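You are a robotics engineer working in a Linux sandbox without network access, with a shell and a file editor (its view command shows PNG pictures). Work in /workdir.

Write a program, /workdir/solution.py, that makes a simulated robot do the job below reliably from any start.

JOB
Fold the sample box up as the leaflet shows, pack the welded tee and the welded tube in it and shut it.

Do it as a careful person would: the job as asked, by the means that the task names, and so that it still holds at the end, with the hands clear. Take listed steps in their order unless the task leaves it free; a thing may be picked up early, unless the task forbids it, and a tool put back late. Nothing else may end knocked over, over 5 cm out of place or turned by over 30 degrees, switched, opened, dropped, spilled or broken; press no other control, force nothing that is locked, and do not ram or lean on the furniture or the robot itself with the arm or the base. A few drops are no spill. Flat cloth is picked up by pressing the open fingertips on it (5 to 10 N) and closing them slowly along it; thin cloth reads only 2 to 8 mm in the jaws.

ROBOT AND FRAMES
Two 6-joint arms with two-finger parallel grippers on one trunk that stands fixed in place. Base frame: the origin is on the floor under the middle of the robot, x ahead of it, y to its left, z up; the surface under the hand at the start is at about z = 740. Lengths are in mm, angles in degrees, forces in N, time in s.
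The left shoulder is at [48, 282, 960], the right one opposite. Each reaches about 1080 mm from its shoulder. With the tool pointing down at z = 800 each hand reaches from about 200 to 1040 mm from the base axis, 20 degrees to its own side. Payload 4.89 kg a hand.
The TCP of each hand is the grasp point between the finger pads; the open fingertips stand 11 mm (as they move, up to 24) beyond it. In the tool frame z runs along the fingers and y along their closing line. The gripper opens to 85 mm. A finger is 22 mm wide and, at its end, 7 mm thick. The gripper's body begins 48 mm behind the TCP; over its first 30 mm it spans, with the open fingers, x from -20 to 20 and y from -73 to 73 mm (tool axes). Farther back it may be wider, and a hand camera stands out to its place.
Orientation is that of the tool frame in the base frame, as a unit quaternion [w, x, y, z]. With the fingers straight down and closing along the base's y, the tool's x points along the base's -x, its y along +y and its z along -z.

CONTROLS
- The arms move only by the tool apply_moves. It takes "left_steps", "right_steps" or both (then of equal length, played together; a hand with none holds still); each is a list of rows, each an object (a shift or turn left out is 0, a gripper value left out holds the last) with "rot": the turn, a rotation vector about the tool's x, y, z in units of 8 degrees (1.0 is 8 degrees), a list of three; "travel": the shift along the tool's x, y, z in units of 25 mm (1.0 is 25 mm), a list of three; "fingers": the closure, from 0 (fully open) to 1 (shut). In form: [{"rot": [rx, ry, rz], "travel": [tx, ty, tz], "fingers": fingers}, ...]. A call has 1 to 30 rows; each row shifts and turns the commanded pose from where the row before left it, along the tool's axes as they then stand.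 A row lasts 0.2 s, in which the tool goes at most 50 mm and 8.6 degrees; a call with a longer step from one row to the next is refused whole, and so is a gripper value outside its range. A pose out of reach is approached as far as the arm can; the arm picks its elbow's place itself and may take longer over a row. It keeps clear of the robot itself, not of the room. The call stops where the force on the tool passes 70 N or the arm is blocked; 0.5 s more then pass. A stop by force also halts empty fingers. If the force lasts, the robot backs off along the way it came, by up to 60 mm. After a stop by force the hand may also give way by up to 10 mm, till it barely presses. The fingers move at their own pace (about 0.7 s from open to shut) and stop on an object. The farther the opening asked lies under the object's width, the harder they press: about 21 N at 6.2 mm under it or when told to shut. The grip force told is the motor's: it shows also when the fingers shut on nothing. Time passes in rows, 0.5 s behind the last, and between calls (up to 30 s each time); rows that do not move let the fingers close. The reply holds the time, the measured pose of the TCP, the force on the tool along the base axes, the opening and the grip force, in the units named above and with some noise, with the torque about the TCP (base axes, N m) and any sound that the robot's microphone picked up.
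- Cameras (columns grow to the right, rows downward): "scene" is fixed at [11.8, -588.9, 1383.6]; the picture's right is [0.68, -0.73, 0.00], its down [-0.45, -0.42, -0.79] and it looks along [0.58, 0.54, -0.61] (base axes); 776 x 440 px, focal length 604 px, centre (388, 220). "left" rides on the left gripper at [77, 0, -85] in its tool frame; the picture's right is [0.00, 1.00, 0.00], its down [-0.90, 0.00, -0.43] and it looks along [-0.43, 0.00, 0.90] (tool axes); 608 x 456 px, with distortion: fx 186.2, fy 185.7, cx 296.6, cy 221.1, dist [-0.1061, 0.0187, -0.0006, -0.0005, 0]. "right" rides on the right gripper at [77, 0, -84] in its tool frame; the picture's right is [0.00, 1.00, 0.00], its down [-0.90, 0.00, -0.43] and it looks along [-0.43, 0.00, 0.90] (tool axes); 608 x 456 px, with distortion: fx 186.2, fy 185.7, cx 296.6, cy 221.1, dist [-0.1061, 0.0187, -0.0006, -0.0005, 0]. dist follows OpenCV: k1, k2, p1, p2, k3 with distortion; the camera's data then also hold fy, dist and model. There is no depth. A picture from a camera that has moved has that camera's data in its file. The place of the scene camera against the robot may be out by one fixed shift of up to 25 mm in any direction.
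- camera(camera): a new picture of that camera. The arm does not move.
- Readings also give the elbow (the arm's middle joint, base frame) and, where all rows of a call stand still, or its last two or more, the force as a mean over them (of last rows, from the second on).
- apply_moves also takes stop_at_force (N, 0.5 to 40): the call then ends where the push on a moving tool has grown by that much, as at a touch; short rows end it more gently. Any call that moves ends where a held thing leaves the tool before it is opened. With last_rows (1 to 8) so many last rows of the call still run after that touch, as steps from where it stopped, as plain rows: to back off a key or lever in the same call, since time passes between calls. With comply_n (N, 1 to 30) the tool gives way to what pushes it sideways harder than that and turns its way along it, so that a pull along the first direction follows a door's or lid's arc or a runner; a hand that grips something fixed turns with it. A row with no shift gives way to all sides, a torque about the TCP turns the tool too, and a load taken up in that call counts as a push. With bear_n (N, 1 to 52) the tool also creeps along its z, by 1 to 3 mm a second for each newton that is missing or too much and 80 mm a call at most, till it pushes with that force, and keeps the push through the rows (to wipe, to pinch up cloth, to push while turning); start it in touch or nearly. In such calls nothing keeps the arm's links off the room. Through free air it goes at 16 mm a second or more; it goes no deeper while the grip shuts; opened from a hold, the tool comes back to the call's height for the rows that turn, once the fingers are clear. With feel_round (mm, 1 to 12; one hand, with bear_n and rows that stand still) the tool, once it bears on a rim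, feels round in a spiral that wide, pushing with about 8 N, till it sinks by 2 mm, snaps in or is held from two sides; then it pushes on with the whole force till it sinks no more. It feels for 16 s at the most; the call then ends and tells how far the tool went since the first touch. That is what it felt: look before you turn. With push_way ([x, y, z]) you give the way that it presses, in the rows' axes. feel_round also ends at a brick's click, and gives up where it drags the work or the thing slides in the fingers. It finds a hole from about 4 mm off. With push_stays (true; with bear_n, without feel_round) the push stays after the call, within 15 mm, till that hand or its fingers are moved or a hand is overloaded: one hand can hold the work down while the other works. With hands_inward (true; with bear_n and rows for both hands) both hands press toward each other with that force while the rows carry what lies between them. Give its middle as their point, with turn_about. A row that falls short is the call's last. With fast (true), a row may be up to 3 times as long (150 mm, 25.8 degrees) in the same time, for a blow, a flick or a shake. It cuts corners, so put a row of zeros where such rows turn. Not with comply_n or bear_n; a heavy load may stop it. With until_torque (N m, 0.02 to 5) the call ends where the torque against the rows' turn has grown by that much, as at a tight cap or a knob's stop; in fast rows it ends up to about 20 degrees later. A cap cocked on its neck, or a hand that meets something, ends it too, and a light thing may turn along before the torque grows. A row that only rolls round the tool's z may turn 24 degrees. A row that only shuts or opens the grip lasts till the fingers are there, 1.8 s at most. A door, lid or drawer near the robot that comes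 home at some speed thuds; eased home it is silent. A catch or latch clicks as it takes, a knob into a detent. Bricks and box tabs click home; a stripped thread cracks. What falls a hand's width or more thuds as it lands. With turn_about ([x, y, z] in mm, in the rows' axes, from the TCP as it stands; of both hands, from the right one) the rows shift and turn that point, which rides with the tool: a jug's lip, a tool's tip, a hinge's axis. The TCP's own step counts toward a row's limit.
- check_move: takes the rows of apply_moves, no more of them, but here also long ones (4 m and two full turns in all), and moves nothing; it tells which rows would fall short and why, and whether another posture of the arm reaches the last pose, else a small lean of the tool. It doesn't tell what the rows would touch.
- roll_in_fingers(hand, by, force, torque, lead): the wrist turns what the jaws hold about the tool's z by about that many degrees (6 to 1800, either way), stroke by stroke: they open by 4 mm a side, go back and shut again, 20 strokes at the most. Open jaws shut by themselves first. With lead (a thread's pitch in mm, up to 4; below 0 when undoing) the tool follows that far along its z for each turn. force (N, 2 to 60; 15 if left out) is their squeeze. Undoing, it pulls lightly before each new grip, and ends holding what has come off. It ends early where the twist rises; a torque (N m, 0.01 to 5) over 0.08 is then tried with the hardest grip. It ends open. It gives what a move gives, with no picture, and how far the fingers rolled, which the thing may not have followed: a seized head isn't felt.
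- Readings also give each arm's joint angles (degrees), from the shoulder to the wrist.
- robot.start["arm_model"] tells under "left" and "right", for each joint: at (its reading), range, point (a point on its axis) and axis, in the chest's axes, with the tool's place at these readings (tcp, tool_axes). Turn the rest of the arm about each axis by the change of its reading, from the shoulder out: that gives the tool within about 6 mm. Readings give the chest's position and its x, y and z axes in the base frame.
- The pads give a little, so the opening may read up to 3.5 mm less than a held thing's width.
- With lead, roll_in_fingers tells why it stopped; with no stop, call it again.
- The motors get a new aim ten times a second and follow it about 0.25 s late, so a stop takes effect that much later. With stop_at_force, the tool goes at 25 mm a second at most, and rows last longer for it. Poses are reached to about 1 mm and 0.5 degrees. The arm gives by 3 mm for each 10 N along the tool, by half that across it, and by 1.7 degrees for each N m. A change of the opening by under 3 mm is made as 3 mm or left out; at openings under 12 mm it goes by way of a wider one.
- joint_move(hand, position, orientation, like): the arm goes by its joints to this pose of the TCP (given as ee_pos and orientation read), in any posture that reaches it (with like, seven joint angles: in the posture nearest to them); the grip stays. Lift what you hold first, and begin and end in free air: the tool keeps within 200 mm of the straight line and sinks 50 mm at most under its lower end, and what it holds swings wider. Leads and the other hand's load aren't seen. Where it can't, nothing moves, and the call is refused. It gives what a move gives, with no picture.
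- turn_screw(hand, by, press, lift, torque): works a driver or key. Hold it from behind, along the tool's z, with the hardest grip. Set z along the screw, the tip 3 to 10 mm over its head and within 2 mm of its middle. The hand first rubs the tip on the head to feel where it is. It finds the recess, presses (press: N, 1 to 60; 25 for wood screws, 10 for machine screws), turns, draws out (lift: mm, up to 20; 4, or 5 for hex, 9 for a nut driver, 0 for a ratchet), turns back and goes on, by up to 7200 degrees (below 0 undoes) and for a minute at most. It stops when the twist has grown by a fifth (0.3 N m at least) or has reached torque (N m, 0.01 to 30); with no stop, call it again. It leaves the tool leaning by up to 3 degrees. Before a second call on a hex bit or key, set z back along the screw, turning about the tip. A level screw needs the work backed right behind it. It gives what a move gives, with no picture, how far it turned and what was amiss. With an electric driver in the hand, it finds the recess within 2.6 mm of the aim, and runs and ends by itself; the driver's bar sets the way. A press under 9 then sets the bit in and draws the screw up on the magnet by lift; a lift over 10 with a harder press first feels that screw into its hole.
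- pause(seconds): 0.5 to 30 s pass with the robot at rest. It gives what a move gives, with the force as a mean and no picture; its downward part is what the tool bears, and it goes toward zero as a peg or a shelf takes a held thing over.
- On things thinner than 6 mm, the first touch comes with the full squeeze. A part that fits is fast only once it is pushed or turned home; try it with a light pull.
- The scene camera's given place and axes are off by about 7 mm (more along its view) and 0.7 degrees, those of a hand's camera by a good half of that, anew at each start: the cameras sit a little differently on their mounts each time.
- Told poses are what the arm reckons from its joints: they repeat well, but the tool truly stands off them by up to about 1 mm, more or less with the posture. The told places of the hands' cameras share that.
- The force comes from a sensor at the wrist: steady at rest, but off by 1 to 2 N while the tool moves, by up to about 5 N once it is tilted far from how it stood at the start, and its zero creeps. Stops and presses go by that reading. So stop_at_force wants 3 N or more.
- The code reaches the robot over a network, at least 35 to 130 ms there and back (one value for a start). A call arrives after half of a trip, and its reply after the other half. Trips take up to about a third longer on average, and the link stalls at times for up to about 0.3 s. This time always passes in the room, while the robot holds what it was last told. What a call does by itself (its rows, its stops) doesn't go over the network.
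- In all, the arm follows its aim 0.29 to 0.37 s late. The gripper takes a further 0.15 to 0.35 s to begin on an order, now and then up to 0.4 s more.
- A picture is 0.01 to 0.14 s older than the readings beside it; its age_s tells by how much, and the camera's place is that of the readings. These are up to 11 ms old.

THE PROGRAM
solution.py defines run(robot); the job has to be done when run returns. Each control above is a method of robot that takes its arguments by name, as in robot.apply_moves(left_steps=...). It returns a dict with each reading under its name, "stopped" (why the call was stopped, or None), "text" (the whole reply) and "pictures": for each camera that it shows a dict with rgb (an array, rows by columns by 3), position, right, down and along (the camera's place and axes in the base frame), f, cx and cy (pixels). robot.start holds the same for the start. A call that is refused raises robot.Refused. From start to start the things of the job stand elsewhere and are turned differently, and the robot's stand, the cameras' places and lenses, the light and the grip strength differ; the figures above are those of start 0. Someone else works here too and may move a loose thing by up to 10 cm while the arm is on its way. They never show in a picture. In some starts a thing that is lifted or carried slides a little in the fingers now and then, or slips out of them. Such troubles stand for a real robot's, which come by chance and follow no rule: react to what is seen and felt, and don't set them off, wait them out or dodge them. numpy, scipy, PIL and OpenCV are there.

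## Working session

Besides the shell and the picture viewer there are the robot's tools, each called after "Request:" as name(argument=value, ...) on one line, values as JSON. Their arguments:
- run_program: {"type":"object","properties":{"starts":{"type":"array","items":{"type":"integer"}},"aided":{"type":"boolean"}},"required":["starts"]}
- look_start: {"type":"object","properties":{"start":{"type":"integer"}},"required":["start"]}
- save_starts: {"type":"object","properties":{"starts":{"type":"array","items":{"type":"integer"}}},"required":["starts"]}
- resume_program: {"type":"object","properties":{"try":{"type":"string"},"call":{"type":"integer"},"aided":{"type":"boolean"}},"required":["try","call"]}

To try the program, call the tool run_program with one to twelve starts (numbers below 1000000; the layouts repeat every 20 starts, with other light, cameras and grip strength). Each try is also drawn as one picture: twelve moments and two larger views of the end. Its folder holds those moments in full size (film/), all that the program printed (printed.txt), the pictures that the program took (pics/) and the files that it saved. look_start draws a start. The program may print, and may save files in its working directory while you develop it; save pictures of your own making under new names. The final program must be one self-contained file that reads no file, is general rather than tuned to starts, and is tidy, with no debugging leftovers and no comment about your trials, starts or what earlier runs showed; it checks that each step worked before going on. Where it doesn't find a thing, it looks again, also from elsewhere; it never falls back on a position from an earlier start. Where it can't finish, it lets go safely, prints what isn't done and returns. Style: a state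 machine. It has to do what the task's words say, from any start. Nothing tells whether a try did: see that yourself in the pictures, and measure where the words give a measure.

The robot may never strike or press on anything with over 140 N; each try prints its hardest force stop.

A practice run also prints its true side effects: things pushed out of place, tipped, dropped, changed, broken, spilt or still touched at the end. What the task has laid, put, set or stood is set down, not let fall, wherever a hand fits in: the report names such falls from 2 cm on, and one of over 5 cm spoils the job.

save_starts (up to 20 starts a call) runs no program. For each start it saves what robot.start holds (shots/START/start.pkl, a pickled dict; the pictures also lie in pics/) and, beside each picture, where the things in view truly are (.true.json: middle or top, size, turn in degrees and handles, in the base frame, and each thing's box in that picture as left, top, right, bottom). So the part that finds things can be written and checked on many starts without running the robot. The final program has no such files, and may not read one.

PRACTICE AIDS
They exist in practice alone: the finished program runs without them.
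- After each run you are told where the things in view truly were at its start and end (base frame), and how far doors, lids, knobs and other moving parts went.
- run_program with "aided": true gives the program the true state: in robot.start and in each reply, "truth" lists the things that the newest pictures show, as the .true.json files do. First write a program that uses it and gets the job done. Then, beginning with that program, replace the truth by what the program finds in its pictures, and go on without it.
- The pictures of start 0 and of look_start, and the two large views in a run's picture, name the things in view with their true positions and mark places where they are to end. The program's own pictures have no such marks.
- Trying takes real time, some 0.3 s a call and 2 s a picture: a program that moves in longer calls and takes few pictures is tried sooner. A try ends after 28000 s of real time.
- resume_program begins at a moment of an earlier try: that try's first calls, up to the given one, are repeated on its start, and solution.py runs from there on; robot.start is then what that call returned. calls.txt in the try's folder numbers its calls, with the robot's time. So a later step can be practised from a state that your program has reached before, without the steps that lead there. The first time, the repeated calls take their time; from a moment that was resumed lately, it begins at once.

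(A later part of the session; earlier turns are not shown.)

```bash
cd /workdir && cat src/a_base.py src/b_view.py
```

```text
"""Folds the sample box up as its leaflet shows, packs the welded tee and the welded tube, and shuts it.

One hand works from the front wall's end of the blank and the other from the lid's end; as a rule one of them pins the
box down while the other bends a crease. A model of the blank, fitted to the hand cameras' pictures after each fold,
tells where the box is and how far its creases stand.
"""
import collections
import copy
import functools
import itertools

import cv2
import numpy as np
from scipy.spatial.transform import Rotation
from scipy.stats import siegelslopes

TABLE = 740.0   # the height of the table's top
CARD = 3.0      # the card's thickness
WALL = 52.0     # the height of the folded box's front wall
INSET = 162.0   # how far from the table's edge the box is folded: a finger fits on either side of the flat blank
NEAR, FAR = 305.0, 860.0   # how near to and how far from its first axis an arm reaches straight down to the table
X, Y, UP = np.eye(3)


class Trouble(Exception):
    """A step did not work."""


def sind(a):
    return np.sin(np.radians(a))


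def cosd(a):
    return np.cos(np.radians(a))


def unit(v):
    return np.asarray(v, float) / np.linalg.norm(v)


def wrap(a, period=360):
    return (a + period / 2) % period - period / 2


def rotation(vector):
    """The matrix of a rotation vector in degrees."""
    return cv2.Rodrigues(np.radians(np.array(vector, float)))[0]


def rotvec(R):
    return np.degrees(Rotation.from_matrix(R).as_rotvec())


def ray(a):
    """The direction that rises by an angle from y toward z."""
    return np.array([0, cosd(a), sind(a)])


def finger_reach(width):
    """How far the fingertips stand beyond the TCP at this opening."""
    return np.sqrt(57.15 ** 2 - (width / 2 - 4.9) ** 2) - 32.9


def tool_pose(tips, pointing=-UP, camera=-X, width=0, edge=0):
    z = unit(pointing)
    x = unit(camera - z * np.dot(camera, z))
    return tips - z * finger_reach(width) - x * edge, np.column_stack([x, np.cross(z, x), z])


# ---------------------------------------------------------------------------------------------- pictures

class View:
    """A picture, sorted by colour, and the camera that took it."""

    TABLE_SHARES = np.array([0.305, 0.370, 0.325])

    def __init__(self, picture, mount):
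        self.picture, self.mount = picture, mount
        self.axes = np.column_stack([picture[k] for k in ('right', 'down', 'along')])
        self.focal = np.array([picture['f'], picture.get('fy', picture['f'])])
        self.centre = np.array([picture['cx'], picture['cy']])
        self.dist = np.array(picture.get('dist', [0] * 5), float)
        rgb = picture['rgb'].astype(np.float32) + 1
        shares = rgb / rgb.sum(2, keepdims=True)
        green = (shares[..., 1] - shares[..., 0] > 0.035) & (shares[..., 1] > shares[..., 2]) & (rgb.sum(2) > 120)
        if green.sum() > 500:
            rgb *= (self.TABLE_SHARES / np.median(shares[green], axis=0)).astype(np.float32)
        self.rgb = rgb
        soft = cv2.GaussianBlur(rgb, (0, 0), 0.8)
        total = soft.sum(2)
        red, yellow = (soft[..., 0] - soft[..., 1]) / total, (soft[..., 1] - soft[..., 2]) / total
        self.table = (red < -0.035) & (yellow > 0.01) & (total > 90)
        self.card = (red > 0.025) & (red < 0.14) & (yellow > 0.04) & (yellow < 0.16) & (total > 70)
        self.other = ~self.table & ~self.card & (total > 150)

    def frame(self):
        """The camera's place and axes, corrected by what is known of its mount."""
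        return self.picture['position'] + self.axes @ self.mount[:3], self.axes @ rotation(self.mount[3:])

    def project(self, points):
        place, axes = self.frame()
        p = (points - place) @ axes
        x, y = np.moveaxis(p[..., :2] / np.maximum(p[..., 2:], 1.0), -1, 0)
        shrink = np.minimum(1, 3 / np.maximum(np.hypot(x, y), 1e-9))
        x, y = x * shrink, y * shrink
        k1, k2, p1, p2, k3 = self.dist
        r = x * x + y * y
        g = 1 + r * (k1 + r * (k2 + r * k3))
        bent = np.stack([x * g + 2 * p1 * x * y + p2 * (r + 2 * x * x), y * g + p1 * (r + 2 * y * y) + 2 * p2 * x * y], -1)
        return bent * self.focal + self.centre

    @staticmethod
    def sample(image, pixels, outside=0):
        pixels = pixels.astype(np.float32)
        return cv2.remap(np.asarray(image, np.float32), pixels[..., 0], pixels[..., 1], cv2.INTER_LINEAR,
                         borderMode=cv2.BORDER_CONSTANT, borderValue=outside)

    def cover(self, outlines):
        """The pixels that these flat outlines in space cover."""
        mask = np.zeros(self.card.shape, np.uint8)
        for outline in outlines:
            cv2.fillPoly(mask, [np.round(self.project(outline) * 16).astype(np.int32)], 1, shift=4)
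        return mask

    @staticmethod
    def total(votes, cover):
        return cv2.mean(votes, cover)[0] * cv2.countNonZero(cover)

    def rim(self, pixels, normals, reach):
        """Along each normal, where card gives way to table (in pixels from the point), or nan."""
        steps = np.arange(-reach - 3, reach + 3.1, 0.5)
        line = pixels[:, None] + steps[:, None] * normals[:, None]
        aside = normals[:, None, ::-1] * [1, -1]
        colour = sum(self.sample(self.rgb, line + k * aside) for k in (-1, 0, 1))
        redness = colour[..., 0] - 0.8 * colour[..., 1]
        fall = (redness[:, :-4] - redness[:, 4:])[:, 3:-3]
        before, peak, after = fall[:, :-2], fall[:, 1:-1], fall[:, 2:]
        fits = (self.sample(self.card, line)[:, :-12] > 0.5) & (self.sample(self.table, line)[:, 12:] > 0.5)
        fits &= (peak >= before) & (peak >= after) & (peak > 15)
        places = steps[6:-6] + 0.25 * (after - before) / np.maximum(2 * peak - before - after, 1e-3)
        best = np.arange(len(pixels)), np.argmax(peak * fits * (1 - 0.3 * abs(steps[6:-6]) / reach), axis=1)
        return np.where(fits[best], places[best], np.nan)


class TableMap:
    """What some views show of the table's plane, on a grid."""

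    CELL = 3.0
    GRID = np.stack(np.meshgrid(np.arange(150, 1000, CELL), np.arange(-750, 750, CELL), [TABLE], indexing='ij'), -1)[:, :, 0]

    def __init__(self, views, height=0):
        self.table = self.card = self.other = False
        for view in views:
            pixels = view.project(self.GRID + UP * height)
            self.table = self.table | (view.sample(view.table, pixels) > 0.9)
            self.card = self.card | (view.sample(view.card, pixels) > 0.9)
            self.other = self.other | (view.sample(view.other, pixels) > 0.5)

    def bare(self, points):
        cells = np.round((points - self.GRID[0, 0])[:, :2] / self.CELL).astype(int)
        return bool(np.all((cells >= 0) & (cells < self.table.shape)) and self.table[tuple(cells.T)].mean() > 0.99)

    def front_edge(self, y):
        """The x of the table's front edge at a y, and how the edge is turned."""
        first = np.argmax(self.table, axis=0)
        columns = [j for j, i in enumerate(first) if i > 3 and self.table[i:i + 8, j].all() and not self.card[:i, j].any()]
        if len(columns) < 60:
            raise Trouble('the edge of the table is not to be seen')
        points = self.GRID[first[columns], columns]
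        slope, offset = siegelslopes(points[:, 0], points[:, 1] - y)
        for _ in range(2):
            near = abs(points[:, 0] - offset - slope * (points[:, 1] - y)) < 6
            slope, offset = np.polyfit(points[near, 1] - y, points[near, 0], 1)
        return offset, -np.degrees(np.arctan(slope))

    def patches(self, mask, thinnest):
        """The points of each patch in a mask, the largest patch first."""
        size = int(thinnest / self.CELL) | 1
        mask = cv2.morphologyEx(mask.astype(np.uint8), cv2.MORPH_OPEN, np.ones((size, size), np.uint8))
        count, labels = cv2.connectedComponents(mask)
        return sorted((self.GRID[labels == i] for i in range(1, count)), key=len, reverse=True)


def climb(score, state, steps, halvings):
    """Changes values of a state, in ever finer steps, as long as that raises the score."""
    best = score()
    for scale in 0.5 ** np.arange(halvings + 1):
        rising = True
        while rising:
            rising = False
            for name, sign in itertools.product(steps, (1, -1)):
                before = state[name]
                state[name] += sign * scale * steps[name]
                value = score()
                if value > best:
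                    best, rising = value, True
                else:
                    state[name] = before
    return best
```

```bash
cd /workdir && cat src/c_blank.py src/d_parts.py src/e_hand.py
```

```text
# ---------------------------------------------------------------------------------------------- the box

class Panel:
    """One flat piece of the blank, in the flat blank's frame: x across, y toward the lid, 0 amid the floor."""

    def __init__(self, parent, hinge, outward, corners):
        self.parent = parent
        self.hinge = np.array([*hinge, CARD / 2])
        self.axis = np.cross([*outward, 0], UP)
        corners = np.array(corners, float)
        ends = np.roll(corners, -1, axis=0)
        sense = np.sign(np.sum(corners[:, 0] * ends[:, 1] - corners[:, 1] * ends[:, 0]))
        outline, points, normals = [], [], []
        for a, b in zip(corners, ends):
            length = np.linalg.norm(b - a)
            outline += list(np.linspace(a, b, int(length / 25) + 1, endpoint=False))
            along = np.linspace(a, b, 2 * int(length / 6) + 1)[1::2]
            points += list(along)
            normals += [sense * np.array([b[1] - a[1], a[0] - b[0], 0]) / length] * len(along)
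        self.outline, self.points = (np.column_stack([p, np.full(len(p), CARD / 2)]) for p in (outline, points))
        self.normals = np.array(normals)


def lay_out_blank():
    def both(half):
        return half + [(-x, y) for x, y in reversed(half)]

    panels = {
        'floor': Panel(None, (0, 0), (0, 0), both([(91.5, -81.5), (91.5, 81.5)])),
        'front': Panel('floor', (0, -81.5), (0, -1), both([(92.5, -81.5), (92.5, -130.6)])),
        'top': Panel('front', (0, -130.6), (0, -1), both([(88.5, -130.6), (88.3, -137.3)])),
        'inner': Panel('top', (0, -137.3), (0, -1), both([(88.3, -137.3), (85.2, -183.8), (67, -183.8), (66, -186.7),
                                                          (34, -186.7), (33, -183.8)])),
        'back': Panel('floor', (0, 81.5), (0, 1), both([(91.5, 81.5), (91.5, 130.7)])),
        'lid': Panel('back', (0, 130.7), (0, 1), both([(87, 130.7), (87, 283.8)])),
        'flap': Panel('lid', (0, 283.8), (0, 1), both([(81.5, 283.8), (70.5, 323.6)])),
    }
    for s, mark in ((1, '+'), (-1, '-')):
        def mirrored(corners):
            return [(s * x, y) for x, y in corners]

        side = 'side' + mark
        panels[side] = Panel('floor', (s * 91.5, 0), (s, 0), mirrored([(91.5, -78.3), (140, -78.3), (140, 78.3), (91.5, 78.3)]))
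        panels['front ear' + mark] = Panel(side, (0, -78.3), (0, -1), mirrored(
            [(94.5, -78.3), (138, -78.3), (138, -117.5), (127.5, -137.3), (94.5, -137.3)]))
        panels['back ear' + mark] = Panel(side, (0, 78.3), (0, 1), mirrored(
            [(94.5, 78.3), (138, 78.3), (138, 115), (127.5, 134.3), (94.5, 134.3)]))
        panels['wing' + mark] = Panel('lid', (s * 87, 0), (s, 0), mirrored(
            [(87, 137), (95, 138.7), (102, 143.7), (109.5, 151.3), (114.5, 158.4), (127.2, 180.6), (127.2, 260.5), (87, 276.5)]))
    return panels


PANELS = lay_out_blank()
POSE = ('x', 'y', 'yaw')


class Box:
    """Where the box is and how far each crease is folded, in degrees from flat.

    Its frame has x away from the robot and y toward the lid, so it is a mirror image when the lid is to the right.
    """

    def __init__(self, x, y, yaw, lid_side):
        self.lid_side = lid_side
        self.state = dict.fromkeys(PANELS, 0.0) | {'x': x, 'y': y, 'yaw': yaw}

    def way(self, vector):
        return self.axes() @ vector

    def axes(self):
        return rotation(UP * self.state['yaw']) * [1, self.lid_side, 1]

    def at(self, point):
        return self.way(point) + [self.state['x'], self.state['y'], TABLE]

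    def local(self, points):
        return (points - self.at([0, 0, 0])) @ self.axes()

    def pose(self, point, pointing=-UP, camera=-X, width=0, edge=0):
        """The TCP's pose with the fingertips at a point: their middle, or a place `edge` mm toward the camera."""
        return tool_pose(self.at(point), self.way(pointing), self.way(camera), width, edge)

    def jaws(self, point, lean, width=0, aside=0):
        """The same with the wrist leaning to the front, for a place `aside` mm toward the finger on the lid's side."""
        return self.pose(point - aside * ray(lean), ray(lean - 90), width=width)

    def covers(self, point):
        """Whether a point of the table is on the card, or near it."""
        x, y, _ = self.local(point)
        return abs(x) < 170 and -220 < y < 360

    def frames(self):
        """Each panel's rotation and shift, from the flat blank's frame to the base frame."""
        frames = {'floor': (self.axes(), self.at([0, 0, 0]))}
        for name, panel in PANELS.items():
            if panel.parent:
                R, t = frames[panel.parent]
                turned = R @ rotation(panel.axis * self.state[name])
                frames[name] = turned, t + (R - turned) @ panel.hinge
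        return frames

    def outlines(self):
        return [PANELS[name].outline @ R.T + t for name, (R, t) in self.frames().items()]

    def height(self, name):
        """How far a panel stands up from the table."""
        R, t = self.frames()[name]
        return np.max(PANELS[name].outline @ R[2] + t[2]) - TABLE

    def lid_angles(self):
        return self.state['back'], self.state['lid'], self.state['flap']

    def edges(self):
        """Points along all panels' edges, their outward normals and their panels' normals."""
        rows = [(PANELS[name].points @ R.T + t, PANELS[name].normals @ R.T, np.tile(R[:, 2], (len(PANELS[name].points), 1)))
                for name, (R, t) in self.frames().items()]
        return [np.vstack(column) for column in zip(*rows)]

    def overlap(self, views):
        """A score of how well the box covers card, and not table, in the views."""
        votes = [cv2.erode(view.card.astype(np.uint8), np.ones((5, 5), np.uint8)) - 0.2 * view.other - view.table for view in views]

        def score():
            outlines = self.outlines()
            return sum(view.total(vote, view.cover(outlines)) for view, vote in zip(views, votes))
        return score

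    def search(self, views):
        """Finds the pose roughly, from up to a hand's breadth off."""
        return climb(self.overlap(views), self.state, {'x': 24, 'y': 24, 'yaw': 8}, 3)

    def scan(self, views, crease):
        """Sets a crease to the angle that suits the views best, near its present one if they do not tell."""
        score, present = self.overlap(views), self.state[crease]

        def rate(angle):
            self.state[crease] = angle
            return score() - 2 * abs(angle - present)
        self.state[crease] = float(max([present, *range(-48 if 'ear' in crease else 0, 112, 3)], key=rate))

    def silhouette(self, view):
        """The edge points on the box's outline in a view: their numbers, faces, pixels and outward normals."""
        points, normals, faces = self.edges()
        middle = view.project(points)
        along = view.project(points + np.cross(normals, faces)) - middle
        out = along[:, ::-1] * [1, -1] / (np.linalg.norm(along, axis=1, keepdims=True) + 1e-9)
        cover = view.cover(self.outlines())
        covered = view.sample(cover, middle[:, None] + np.array([-3, 3, -5, 5])[:, None] * out[:, None], 1)
        lead = covered[:, ::2].sum(1) - covered[:, 1::2].sum(1)
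        lead = np.where(lead == 0, np.sum((view.project(points + normals) - middle) * out, 1), lead)
        out *= np.sign(lead)[:, None]
        free = np.where(lead > 0, covered[:, 1::2].sum(1), covered[:, ::2].sum(1)) < 0.2
        face = np.sign(np.sum((view.project(points + faces) - middle) * out, 1)) * CARD / 2
        kept = np.flatnonzero(free & (np.linalg.norm(along, axis=1) > 0.15))
        return kept, face[kept, None], view.project((points + faces * face[:, None])[kept]), out[kept]

    def refine(self, views, names, mount=None):
        """Fits these values of the state, and a camera's mount, to the card's outline; returns the share that matches."""
        values = np.array([self.state[name] for name in names] + ([] if mount is None else list(mount)), float)
        spread = np.array([15] * len(names) + ([] if mount is None else [5] * 3 + [0.6] * 3))
        expected = values.copy()
        expected[len(names):] = 0

        def offsets(values, matches):
            self.state.update(zip(names, values))
            if mount is not None:
                mount[:] = values[len(names):]
            points, _, faces = self.edges()
            return np.concatenate([np.sum((view.project(points[kept] + faces[kept] * face) - seen) * out, 1)
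                                   for view, kept, face, seen, out in matches])

        for reach in (8, 5, 3, 2, 2):
            matches, judged = [], 0
            for view in views:
                kept, face, pixels, out = self.silhouette(view)
                if len(kept):
                    shift = view.rim(pixels, out, reach)
                    hit = np.isfinite(shift)
                    matches.append((view, kept[hit], face[hit], (pixels + shift[:, None] * out)[hit], out[hit]))
                    near = view.sample(view.card | view.table, pixels[:, None] + np.array([[-3], [3]]) * out[:, None])
                    judged += np.sum(hit | (near.min(1) > 0.5))
            if sum(len(match[1]) for match in matches) < 20:
                return 0.0
            errors = offsets(values, matches)
            slopes = np.column_stack([(offsets(values + step, matches) - errors) / 0.01 for step in 0.01 * np.eye(len(values))])
            change = np.zeros(len(values))
            for _ in range(4):
                weights = 1 / (1 + ((errors + slopes @ change) / (reach / 4)) ** 2)
                change = np.linalg.solve((slopes.T * weights) @ slopes + np.diag(1 / spread ** 2),
                                         (expected - values) / spread ** 2 - (slopes.T * weights) @ errors)
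            values = values + change
            errors = offsets(values, matches)
        return np.sum(abs(errors) < 1.2) / judged

    def measure(self, views, creases):
        """Fits the box to new views, as it is expected to be and from further off; tells whether it matches them."""
        expected, score, fits = dict(self.state), self.overlap(views), []
        for effort in range(3):
            self.state = dict(expected)
            if effort == 2:
                self.search(views)
            for crease in list(creases) * effort:
                self.scan(views, crease)
            if self.refine(views, POSE + creases) > 0.6:
                fits.append((score() - 60 * effort, self.state))
        self.state = max(fits, key=lambda fit: fit[0])[1] if fits else expected
        return bool(fits)


def find_blank(views):
    """The flat blank, roughly, wherever it lies and whichever way; None if the views do not show it."""
    chart = TableMap(views)
    patches = chart.patches(chart.card & ~chart.table, 20)
    if not patches or len(patches[0]) * chart.CELL ** 2 < 30000:
        return None
    middle = patches[0].mean(0)
    guesses = []
    for yaw, lid_side in itertools.product(range(-75, 90, 15), (1, -1)):
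        box = Box(0, 0, yaw, lid_side)
        box.state['x'], box.state['y'], _ = middle - box.way([0, 50, 0])
        guesses.append(box)
    guesses.sort(key=lambda box: -box.overlap(views)())
    return max((next(box for box in guesses if box.lid_side == side) for side in (1, -1)), key=lambda box: box.search(views))


# ---------------------------------------------------------------------------------------------- the parts

TEE = np.array([(-20, 0), (20, 0), (20, 3), (5, 3), (1.5, 6.5), (1.5, 21), (-1.5, 21), (-1.5, 6.5), (-5, 3), (-20, 3)])
TOPPLED_TEE = (TEE - [20, 3]) @ rotation(UP * 135.8)[:2, :2] - [13.3, 0]
TUBE = np.array([(-10, 0), (10, 0), (10, 20), (-10, 20)])
SHAPES = {  # each part's length, and the cross-sections of the ways it can lie, with their odds
    'tee': (80, [(TEE, 1), (TOPPLED_TEE, 0.9), (TOPPLED_TEE * [-1, 1], 0.9)]),
    'tube': (90, [(TUBE, 1)]),
}
OTHER = {'tee': 'tube', 'tube': 'tee'}


class Part:
    """A welded sample lying at some level above the table: a cross-section drawn out along its yaw."""

    def __init__(self, length, section, level, x, y, yaw):
        self.length, self.section, self.level = length, section, level
        self.toppled = section[:, 1].max() > 25
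        self.state = {'x': x, 'y': y, 'yaw': yaw}
        self.match = 0.0

    def middle(self):
        return np.array([self.state['x'], self.state['y'], TABLE])

    def distance(self, other):
        return np.linalg.norm(self.middle() - other.middle())

    def corners(self):
        ends = [np.column_stack([np.full(len(self.section), s * self.length / 2), self.section]) for s in (1, -1)]
        return np.vstack(ends) @ rotation(UP * self.state['yaw']).T + self.middle() + UP * self.level

    def outlines(self):
        a, b = np.split(self.corners(), 2)
        return [a, b, *np.stack([a, b, np.roll(b, 1, axis=0), np.roll(a, 1, axis=0)], axis=1)]

    def fit(self, view, odds=1):
        """Fits the pose to a view; `match` tells how well shape and picture cover each other, if all of it is in view."""
        ground = view.table | view.card
        votes = view.other - 1.0 * ground
        climb(lambda: view.total(votes, view.cover(self.outlines())), self.state, {'x': 4, 'y': 4, 'yaw': 4}, 3)
        cover = view.cover(self.outlines())
        if cover[10:-10, 10:-10].sum() == cover.sum():
            around = cv2.dilate(cover, np.ones((13, 13), np.uint8)) > cv2.dilate(cover, np.ones((3, 3), np.uint8))
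            self.match = odds * np.sum(view.other & (cover > 0)) / (cover.sum() + np.sum(around & ~ground) + 1)
        return self


def sightings(view, station, name, level=0):
    """All that could be this part lying at a level above the table, by what a view shows."""
    chart = TableMap([view], level + 10)
    length, stances = SHAPES[name]
    parts = []
    for patch in chart.patches(chart.other, 9):
        (x, y), sizes, angle = cv2.minAreaRect(patch[:, :2].astype(np.float32))
        if 60 < max(sizes) < 140 and min(sizes) < 80 and np.linalg.norm(patch[0] - view.frame()[0]) < 700:
            yaw = angle + 90 * (sizes[1] > sizes[0])
            parts += [Part(length, section, level, x, y, yaw).fit(view, odds) for section, odds in stances]
    return [part for part in parts if part.match > 0.6 and station.local(part.middle())[0] > 10 - INSET]


# ---------------------------------------------------------------------------------------------- the arms

class Hand:
    """One arm. It keeps the pose that it was last told to take, since rows are steps from there."""

    def __init__(self, robot, name):
        self.robot, self.name = robot, name
        self.side = 1 if name == 'left' else -1
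        self.foot = np.array([60, 420 * self.side, TABLE])
        self.reading = robot.start
        self.mount = np.zeros(6)
        self.carrying = False
        self.p, self.R = self.measured()

    def read(self, what):
        return np.array(self.reading[f'{self.name}_{what}'], float)

    def measured(self):
        return self.read('ee_pos'), Rotation.from_quat(np.roll(self.read('orientation'), -1)).as_matrix()

    def opening(self):
        return float(self.read('gripper_width'))

    def tips(self):
        p, R = self.measured()
        return p + R[:, 2] * finger_reach(self.opening())

    def shifted(self, shift):
        return self.p + shift, self.R

    def drawn_back(self, distance):
        return self.shifted(-distance * self.R[:, 2])

    def distance(self, point):
        """How far a point of the table is from the arm's first axis."""
        return np.linalg.norm(point - self.foot)

    def downward(self, point):
        """How to point the fingers to get down to the table: with a slight lean where the elbow would fold too far."""
        return -UP + unit(self.foot - point) * np.clip((NEAR - self.distance(point)) / 250, 0, 0.27)

    def view(self):
        return View(self.robot.camera(camera=self.name)['pictures'][self.name], self.mount)

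    def pause(self, seconds):
        self.reading = self.robot.pause(seconds=seconds)

    def path(self, poses, step):
        path = [(self.p, self.R)]
        for p, R in poses:
            start, axes = path[-1]
            turn = rotvec(axes.T @ R)
            count = int(max(1, np.ceil(np.linalg.norm(p - start) / step), np.ceil(np.linalg.norm(turn) / 7)))
            path += [(start + (p - start) * t, axes @ rotation(turn * t)) for t in np.arange(1, count + 1) / count]
        return path[1:]

    def play(self, path, width=None, **options):
        """Runs along a path, a row to each pose; tells why it was stopped, if it was."""
        while path:
            count = -(-len(path) // -(-len(path) // 30))
            rows = []
            for p, R in path[:count]:
                rows.append({'travel': (self.R.T @ (p - self.p) / 25).tolist(), 'rot': (rotvec(self.R.T @ R) / 8).tolist()})
                self.p, self.R = p, R
            if width is not None:
                rows[0]['fingers'] = float(1 - width / 85)
            self.reading = self.robot.apply_moves(**{f'{self.name}_steps': rows}, **options)
            stopped = self.reading['stopped']
            if stopped:
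                self.p, self.R = self.measured()
                if self.carrying or 'held thing' not in stopped:
                    return stopped
                # Card that was only pressed between the fingers has been left behind on purpose: go on from here.
                gaps = [np.linalg.norm(p - self.p) + np.linalg.norm(rotvec(self.R.T @ R)) for p, R in path[:count]]
                count = int(np.argmin(gaps))
                path = self.path(path[count:count + 1], 25) + path[count + 1:]
            else:
                path = path[count:]
        return None

    def move(self, *poses, step=8.0, width=None, rest=0, **options):
        """Goes through the poses; it may bend card on the way."""
        path = self.path(poses or [(self.p, self.R)], step)
        stopped = self.play(path + path[-1:] * rest, width, **options)
        if stopped:
            raise Trouble(f'the {self.name} hand was stopped ({stopped})')

    def grip(self, width):
        self.move(width=width, rest=4)
        return self.opening()

    def fly(self, *poses, step=35.0, width=None):
        """Goes through free air, and makes up for what the arm is off at the end."""
        for _ in range(3):
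            self.move(*poses, step=step, width=width)
            p, R = self.measured()
            if np.linalg.norm(p - self.p) < 1.5 and np.linalg.norm(rotvec(R.T @ self.R)) < 0.7:
                return
            self.p, self.R = p, R
            poses, width = poses[-1:], None
        raise Trouble(f'the {self.name} hand does not get to its place')

    def hop(self, pose):
        """Goes to a pose with the fingers open: up first, then across, then down."""
        p, R = pose
        top = max(p[2], self.p[2])
        if np.linalg.norm(p - self.p) > 3:
            self.fly(self.shifted(UP * (top - self.p[2])), (np.array([*p[:2], top]), R), pose, width=85)

    def touch(self, pose, force=5.0, step=3.0):
        """Goes toward a pose until it meets something; tells whether it did."""
        stopped = self.play(self.path([pose], step), stop_at_force=force)
        if stopped and 'held thing' in stopped:
            raise Trouble('the part slipped out of the fingers')
        return bool(stopped)

    def slip_in(self, pose):
        """Brings the open fingers round something, and gives up if they run into it."""
        if self.touch(pose, force=10, step=5):
            raise Trouble(f'the {self.name} fingers ran into something')

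    def bear(self, force, way, *poses, step=8.0):
        """Pushes along a way of the base frame with a force, through the poses and after them."""
        self.move(*poses, step=step, rest=0 if poses else 3, bear_n=force, push_stays=True, push_way=(self.R.T @ way).tolist())
        self.p = self.measured()[0]

    def retreat(self):
        """Sets down what it carries, lets go, and draws back and up, from wherever it is."""
        self.pause(0.5)
        self.p, self.R = self.measured()
        if self.carrying and self.opening() > 1.2:
            self.play(self.path([self.shifted(UP * (TABLE + 2 - self.tips()[2]))], 3), stop_at_force=4)
        self.carrying = False
        if self.opening() < 45:
            self.grip(self.opening() + 14)
        if self.tips()[2] < TABLE + 250:
            self.move(self.drawn_back(50))
            self.p = self.measured()[0]
            self.fly(self.shifted(UP * np.clip(TABLE + 170 - self.tips()[2], 10, 120)))
```

```bash
cd /workdir && cat src/f_folds.py
```

```text
# ---------------------------------------------------------------------------------------------- the folds
# Points are in the box's frame, in mm. Creased card springs back by about two fifths of its bend, so each
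# crease is bent well past where it is to stay, and held there for a while.

def hold(hand, box, point, lean, force):
    """Pins the box down with both open fingers, the wrist leaning out of the other hand's way."""
    def pose(height):
        return box.pose(point + UP * height, ray(lean - 90), -np.sign(lean) * Y, 68, 11)

    hand.fly(pose(105), pose(62 if point[2] < 10 else 12), width=68)
    if not hand.touch(pose(-5), step=5) or box.local(hand.tips())[2] > point[2] + 11 * sind(abs(lean)) + 5:
        raise Trouble('the fingers did not come down on the card as expected')
    hand.bear(force, -UP)


def release(hand):
    hand.move(hand.shifted(UP * 20), step=5)
    hand.p = hand.measured()[0]
    hand.fly(hand.shifted(UP * 90))


def press_flat(hand, box, point, force, camera=-X, width=0):
    def pose(z):
        return tool_pose(box.at(point + UP * z), hand.downward(box.at(point)), box.way(camera), width)

    hand.fly(pose(110), pose(65 if box.state['side-'] or box.state['side+'] else 15), width=width)
    if not hand.touch(pose(-3), step=5) or box.local(hand.tips())[2] > 8:
        raise Trouble('the fingers did not come down on the card as expected')
    hand.bear(force, -UP)


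def slide(hand, box, shift, y=0):
    """Slides the box over the table under two fingers, set abreast so that the drag does not fold them."""
    way = shift @ box.axes()
    press_flat(hand, box, y * Y, 15, -way * np.sign(way @ [1, 0.3, 0]), 70)
    hand.bear(15, -UP, hand.shifted(shift), step=6)
    box.state['x'] += shift[0]
    box.state['y'] += shift[1]
    release(hand)


def swing(pivot, hand, box, angle):
    """Turns the box about one hand's shut fingers, the other hand leading the flat lid round."""
    press_flat(pivot, box, -40 * Y, 6)
    press_flat(hand, box, 260 * Y, 25)
    centre = box.at(-40 * Y)
    turns = [rotation(UP * angle * t) for t in np.linspace(0, 1, 7)[1:]]
    hand.bear(25, -UP, *[(centre + R @ (hand.p - centre), R @ hand.R) for R in turns], step=6)
    box.state['yaw'] += angle
    release(hand)
    release(pivot)


def scoop(hand, box, edge, outward, radius, height, camera=-X):
    """Lifts a flat panel: the back of the shut fingers presses on its edge and draws it up by friction."""
    def pose(gap, z):
        return box.pose(edge + outward * (gap + 6.5) + UP * z, camera=camera)

    def arc(z):
        return box.way(outward * np.sqrt(radius ** 2 - z ** 2) + UP * z)

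    hand.fly(pose(6, 100), pose(6, 8), width=0)
    if not hand.touch(pose(6, -6), step=1.5):
        raise Trouble('there is no table beside the edge')
    ground = box.local(hand.tips())[2]
    if ground > 2:
        raise Trouble('the fingers came down on something beside the edge')
    hand.move(pose(6, ground - 0.3), pose(-1, ground - 0.3), step=3)
    inward = -box.way(outward)
    hand.bear(17, inward)
    heights = height * np.linspace(0, 1, 20 + height // 10)[1:] ** 1.6
    hand.bear(17, inward, *[hand.shifted(arc(z) - arc(0)) for z in heights])
    hand.pause(3)
    hand.move(hand.shifted(-inward * 30), step=5)
    hand.p = hand.measured()[0]
    hand.fly(hand.shifted(UP * 80))


def bend_side(hand, box, s, top=165):
    """Sweeps a lifted side wall over toward the floor."""
    hinge, outward = np.array([91.5 * s, 20, 1.5]), s * X

    def pose(out, up):
        return box.pose(hinge + outward * out + UP * up, camera=Y)

    def arc(a):
        if a < 90:
            return pose(49.5 * cosd(a) + 9, max(40.5 * sind(a) - 8, 0))
        return pose(40.5 * cosd(a) + 1.5 * sind(a) + 6.5, 40.5 * sind(a) - 1.5 * cosd(a))

    hand.fly(pose(63.5, 100), pose(63.5, 0.5), width=0)
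    hand.move(*[arc(a) for a in range(15, 131, 5)])
    hand.move(*[arc(a) for a in range(135, top + 1, 5)], rest=1)
    hand.pause(15)
    hand.move(*[arc(a) for a in range(top, 109, -5)], pose(4, 45), pose(16, 55), step=4)
    hand.fly(pose(25, 110))


def bend_ear(hand, box, sx, sy, top=155):
    """Sweeps an ear inward with the pad of the outer finger."""
    def pose(a, z=None):
        along, face = np.array([-sx * sind(a), sy * cosd(a), 0]), np.array([-sx * cosd(a), -sy * sind(a), 0])
        z = np.interp(a, [70, 120], [6.5, 18]) if z is None else z
        finger = ([91.5 * sx, 78.3 * sy, z] + np.interp(a, [20, 70], [42, 34]) * along
                  - (1.5 + 3.5 * abs(face[0]) + 11 * abs(face[1])) * face)
        return box.pose(finger - sx * X * 26, camera=sy * Y, width=45)

    hand.fly(pose(-50, 70), width=45)
    hand.move(pose(-50), step=15)
    hand.move(*[pose(a) for a in range(-40, 41, 10)], step=5)
    hand.move(*[pose(a) for a in range(50, top + 1, 5)], step=6, rest=2)
    hand.move(*[pose(a) for a in range(top, 69, -10)], step=6)
    hand.fly(pose(70, 90))


def raise_front(hand, box):
    """Takes the lifted inner wall by its faces and stands the front wall up with it."""
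    def pose(a, width=0):
        inner = 50 + a * 40 / 90
        point = [0, -81.5, 1.5] + 49.1 * ray(180 - a) + 6.7 * ray(180 - (a + inner) / 2) + (22 - a / 22) * ray(180 - inner)
        return box.jaws(point, 90 - inner, width)

    start = box.state['front'] if box.state['front'] > 10 else 0
    p, R = pose(start, 40)
    hand.fly((p + box.way([0, -35, 80]), R), (p + box.way([0, -35, 0]), R), width=40)
    hand.slip_in((p, R))
    hand.move(pose(start), width=0, rest=5)
    if not 1.2 < hand.opening() < 6:
        raise Trouble('the inner wall is not between the fingers')
    hand.move(*[pose(a) for a in np.linspace(start, 90, 19)[1:]], step=5)
    hand.pause(5)
    hand.move(pose(90, 25), width=25, rest=3)
    hand.move(pose(50, 25))
    hand.fly(hand.drawn_back(50))


def crease_front(hand, box):
    """Pushes the inner wall over the top of the front wall."""
    def pose(a):
        point = [0, -81.5, 50.6] + 6.7 * ray(90 - a / 2) + 26 * ray(90 - a) + (1.5 + 6.5 * abs(sind(a - 70))) * ray(180 - a)
        return box.jaws(point, 20)

    p, R = pose(0)
    hand.fly(hand.shifted(box.way([0, -30, 0])), (p + box.way([0, -75, 0]), R), width=0)
    hand.move((p, R))
    hand.move(*[pose(a) for a in range(10, 111, 10)], step=3)
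    hand.pause(10)
    hand.move(*[pose(a) for a in range(110, 49, -10)], step=4)
    hand.move(hand.shifted(box.way([0, -75, 0])))


def roll_front(hand, box):
    """With one finger behind the front wall, the other rolls the inner wall down over the ears."""
    def pose(y, z, lean, width):
        return box.jaws(np.array([0, y, z]), lean, width, -width / 2)

    hand.fly(pose(-165, 42, 45, 34), width=34)
    hand.move(pose(-83.5, 42, 45, 34), step=5)
    hand.move(*[pose(-83.5, z, lean, 34) for z, lean in ((42, 30), (40, 15), (34, 0), (24, 0))], pose(-83.5, 24, 0, 26), step=3)
    hand.grip(26)
    hand.move(pose(-83.5, 9, 0, 26), pose(-83.5, 9, 0, 20), step=3)
    hand.grip(0)
    hand.move(pose(-83.5, 9, 0, 12), step=1, rest=4)
    hand.move(pose(-83.5, 12, 0, 10), step=1, rest=4)
    thickness = hand.opening()
    hand.grip(30)
    hand.fly(hand.shifted(UP * 90))
    if not 6.5 < thickness < 11.5:
        raise Trouble(f'the rolled front wall is {thickness:.0f} mm thick')


def seat_front(hand, box):
    """Presses on the wall's top, so that the tabs go down into their slots."""
    hand.fly(box.pose([0, -76, 100]), box.pose([0, -76, 57]), width=0)
    hand.bear(20, -UP)
    hand.pause(10)
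    hand.move(box.pose([0, -76, 70]), step=4)
    hand.fly(box.pose([0, -76, 110]))


def along_lid(back, lid, distance):
    return [0, 81.5, 1.5] + 49.2 * ray(back) + distance * ray(back + lid)


def along_flap(back, lid, flap, distance):
    return along_lid(back, lid, 153.1) + distance * ray(back + lid + flap)


def flap_pose(box, back, lid, flap, distance=8):
    return box.jaws(along_flap(back, lid, flap, distance), back + lid + flap - 90)


def steer(hand, box, start, end, count, distance=8, step=12):
    """Leads the pinched flap from one set of angles (back wall, lid, flap) to another."""
    hand.move(*[flap_pose(box, *angles, distance) for angles in np.linspace(start, end, count + 1)[1:]], step=step)


def pinch(hand, what):
    if not 1.2 < hand.grip(0) < 6:
        raise Trouble(f'the {what} is not between the fingers')


def take_flap(hand, box, distance):
    """Pinches the flap, which has to be off the table; returns the angles that back wall, lid and flap then have."""
    back, lid, flap = box.lid_angles()
    if back + lid + flap < 45:
        _, y, z = along_flap(back, lid, flap, 40)
        p, R = box.jaws(np.array([0, y + 28, max(z - 22, 7.5)]), -45, 50, 25)
        hand.fly((p + UP * 85, R), (p, R), width=50)
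        hand.slip_in((p - box.way(50 * Y), R))
        back, lid = back + 2, max(lid, 18 - back)
        flap = 45 - back - lid
        hand.move(flap_pose(box, back, lid, flap, distance), step=6)
    else:
        hand.fly(flap_pose(box, back, lid, flap, 85), width=60)
        hand.slip_in(flap_pose(box, back, lid, flap, distance))
    pinch(hand, 'flap')
    return back, lid, flap


def raise_back(hand, box):
    """Bends the back wall up by the flap, and then the lid's crease."""
    steer(hand, box, take_flap(hand, box, 8), (90, 26, 5), 20, step=14)
    hand.pause(15)
    steer(hand, box, (90, 26, 5), (50, 70, 5), 8, step=10)
    hand.pause(10)
    steer(hand, box, (50, 70, 5), (50, 38, 5), 8, step=14)
    hand.grip(60)
    hand.p = hand.measured()[0]
    hand.fly(hand.drawn_back(80))


def twist_wing(hand, box, s):
    """Pinches a wing from the flap's end and turns it about its crease."""
    back, lid = box.state['back'], box.state['lid']

    def pose(a, distance=105):
        out = cosd(a) * s * X + sind(a) * ray(back + lid + 90)
        return box.pose(along_lid(back, lid, distance) + 87 * s * X + 28 * out, -ray(back + lid), -s * out)

    start = np.clip(box.state['wing+' if s > 0 else 'wing-'], 0, 70)
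    hand.fly(pose(start, 235), pose(start, 170), width=70)
    hand.slip_in(pose(start))
    pinch(hand, 'wing')
    hand.move(*[pose(a) for a in np.linspace(start, 105, 22)[1:]])
    hand.pause(3)
    hand.move(*[pose(a) for a in range(100, 59, -5)])
    hand.grip(22)
    hand.move(pose(60, 235), step=15)


def squeeze_wing(hand, box, s):
    """Lays a half bent wing flat on the lid between the fingers."""
    back, lid = box.state['back'], box.state['lid']
    up, face = ray(back + lid), ray(back + lid + 90)

    def pose(out, inward, width, distance=108):
        point = along_lid(back, lid, distance) + (87 + out) * s * X + inward * face
        return box.pose(point, -cosd(15) * up - sind(15) * s * X, -X, width, 11 * s)

    hand.fly(pose(40, 5, 46, 235), pose(40, 5, 46), width=46)
    hand.move(pose(0, 5, 46), step=6)
    hand.move(pose(-8, 7, 46), step=3)
    hand.move(pose(-8, 10, 28), step=1.5, width=28, rest=3)
    hand.move(pose(-20, 8, 28), step=3)
    thickness = hand.grip(0)
    hand.pause(10)
    hand.grip(36)
    hand.move(pose(30, 8, 36), step=6)
    hand.move(pose(30, 8, 36, 235), step=15)
    if not 4 < thickness < 14:
        raise Trouble('wing and lid were not both between the fingers')


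def bend_wing(hand, box, s):
    twist_wing(hand, box, s)
    squeeze_wing(hand, box, s)


def bend_flap(hand, box):
    back, lid, flap = take_flap(hand, box, 12)
    steer(hand, box, (back, lid, flap), (25, 20, 100), 24, 12, 10)
    hand.pause(1)
    steer(hand, box, (25, 20, 100), (0.8 * back + 5, 0.8 * lid + 4, 55), 11, 12, 10)
    hand.grip(30)
    hand.move(hand.drawn_back(60), step=10)


def lower_lid(hand, box):
    """One open finger pushes the lid over, while the other comes to stand the back wall upright."""
    def pose(back, lid, gap=0):
        return box.jaws(along_lid(back, lid, 68) + (1.5 + gap) * ray(back + lid - 90), -40, 75, -41.5)

    start = box.state['back'], box.state['lid']
    p, R = pose(*start, 60)
    hand.fly((p + UP * 150, R), (p, R), width=75)
    hand.move(*[pose(*angles) for angles in np.linspace(start, (90, 43), 4)], pose(90, 55), step=6)


def tilt_lid(hand, box, lean):
    """Rocks about the finger on the back wall, so that the other finger brings the lid further down."""
    hand.move(box.jaws(np.array([0, 84, 36]), -lean, 75, 37.5), step=3)


def tuck_flap(hand, box):
    """Pushes the flap in behind the front wall, and the lid down with it."""
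    def pose(lid, flap, gap=0):
        return box.jaws(along_flap(90, lid, flap, 33) + (1.5 + gap) * ray(lid + flap), 35, 0, 6.5)

    rest = box.state['flap']
    hand.fly(hand.shifted(box.way([0, -40, 40])), pose(60, rest, 40), pose(60, rest, 8), width=0)
    hand.move(*[pose(*angles) for angles in ((60, rest), (60, 75), (60, 95), (62, 110), (69, 110), (75, 108))], step=3)


def above_lid(box, z):
    return box.jaws(np.array([0, -55, z]), 20)


def press_lid(hand, box):
    """Presses the lid home, its flap being tucked in."""
    hand.fly(above_lid(box, 100), width=0)
    if hand.touch(above_lid(box, 50), force=12) and box.local(hand.tips())[2] > 58:
        raise Trouble('the lid does not go down')
    hand.pause(10)
    hand.move(above_lid(box, 70), step=3)


def shut_lid(front, box, back):
    """Brings the lid over from behind, tucks the flap in from the front, and presses the lid home."""
    hold(front, box, np.array([0, -78.5, WALL]), 45, 20)
    lower_lid(back, box)
    front.move(front.shifted(UP * 10), step=2)
    front.p = front.measured()[0]
    tilt_lid(back, box, 40)
    tuck_flap(front, box)
    tilt_lid(back, box, 22)
    front.move(front.shifted(box.way(-60 * Y)), step=4)
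    front.fly(front.shifted(UP * 55))
    back.fly(back.drawn_back(100))
    press_lid(front, box)
```

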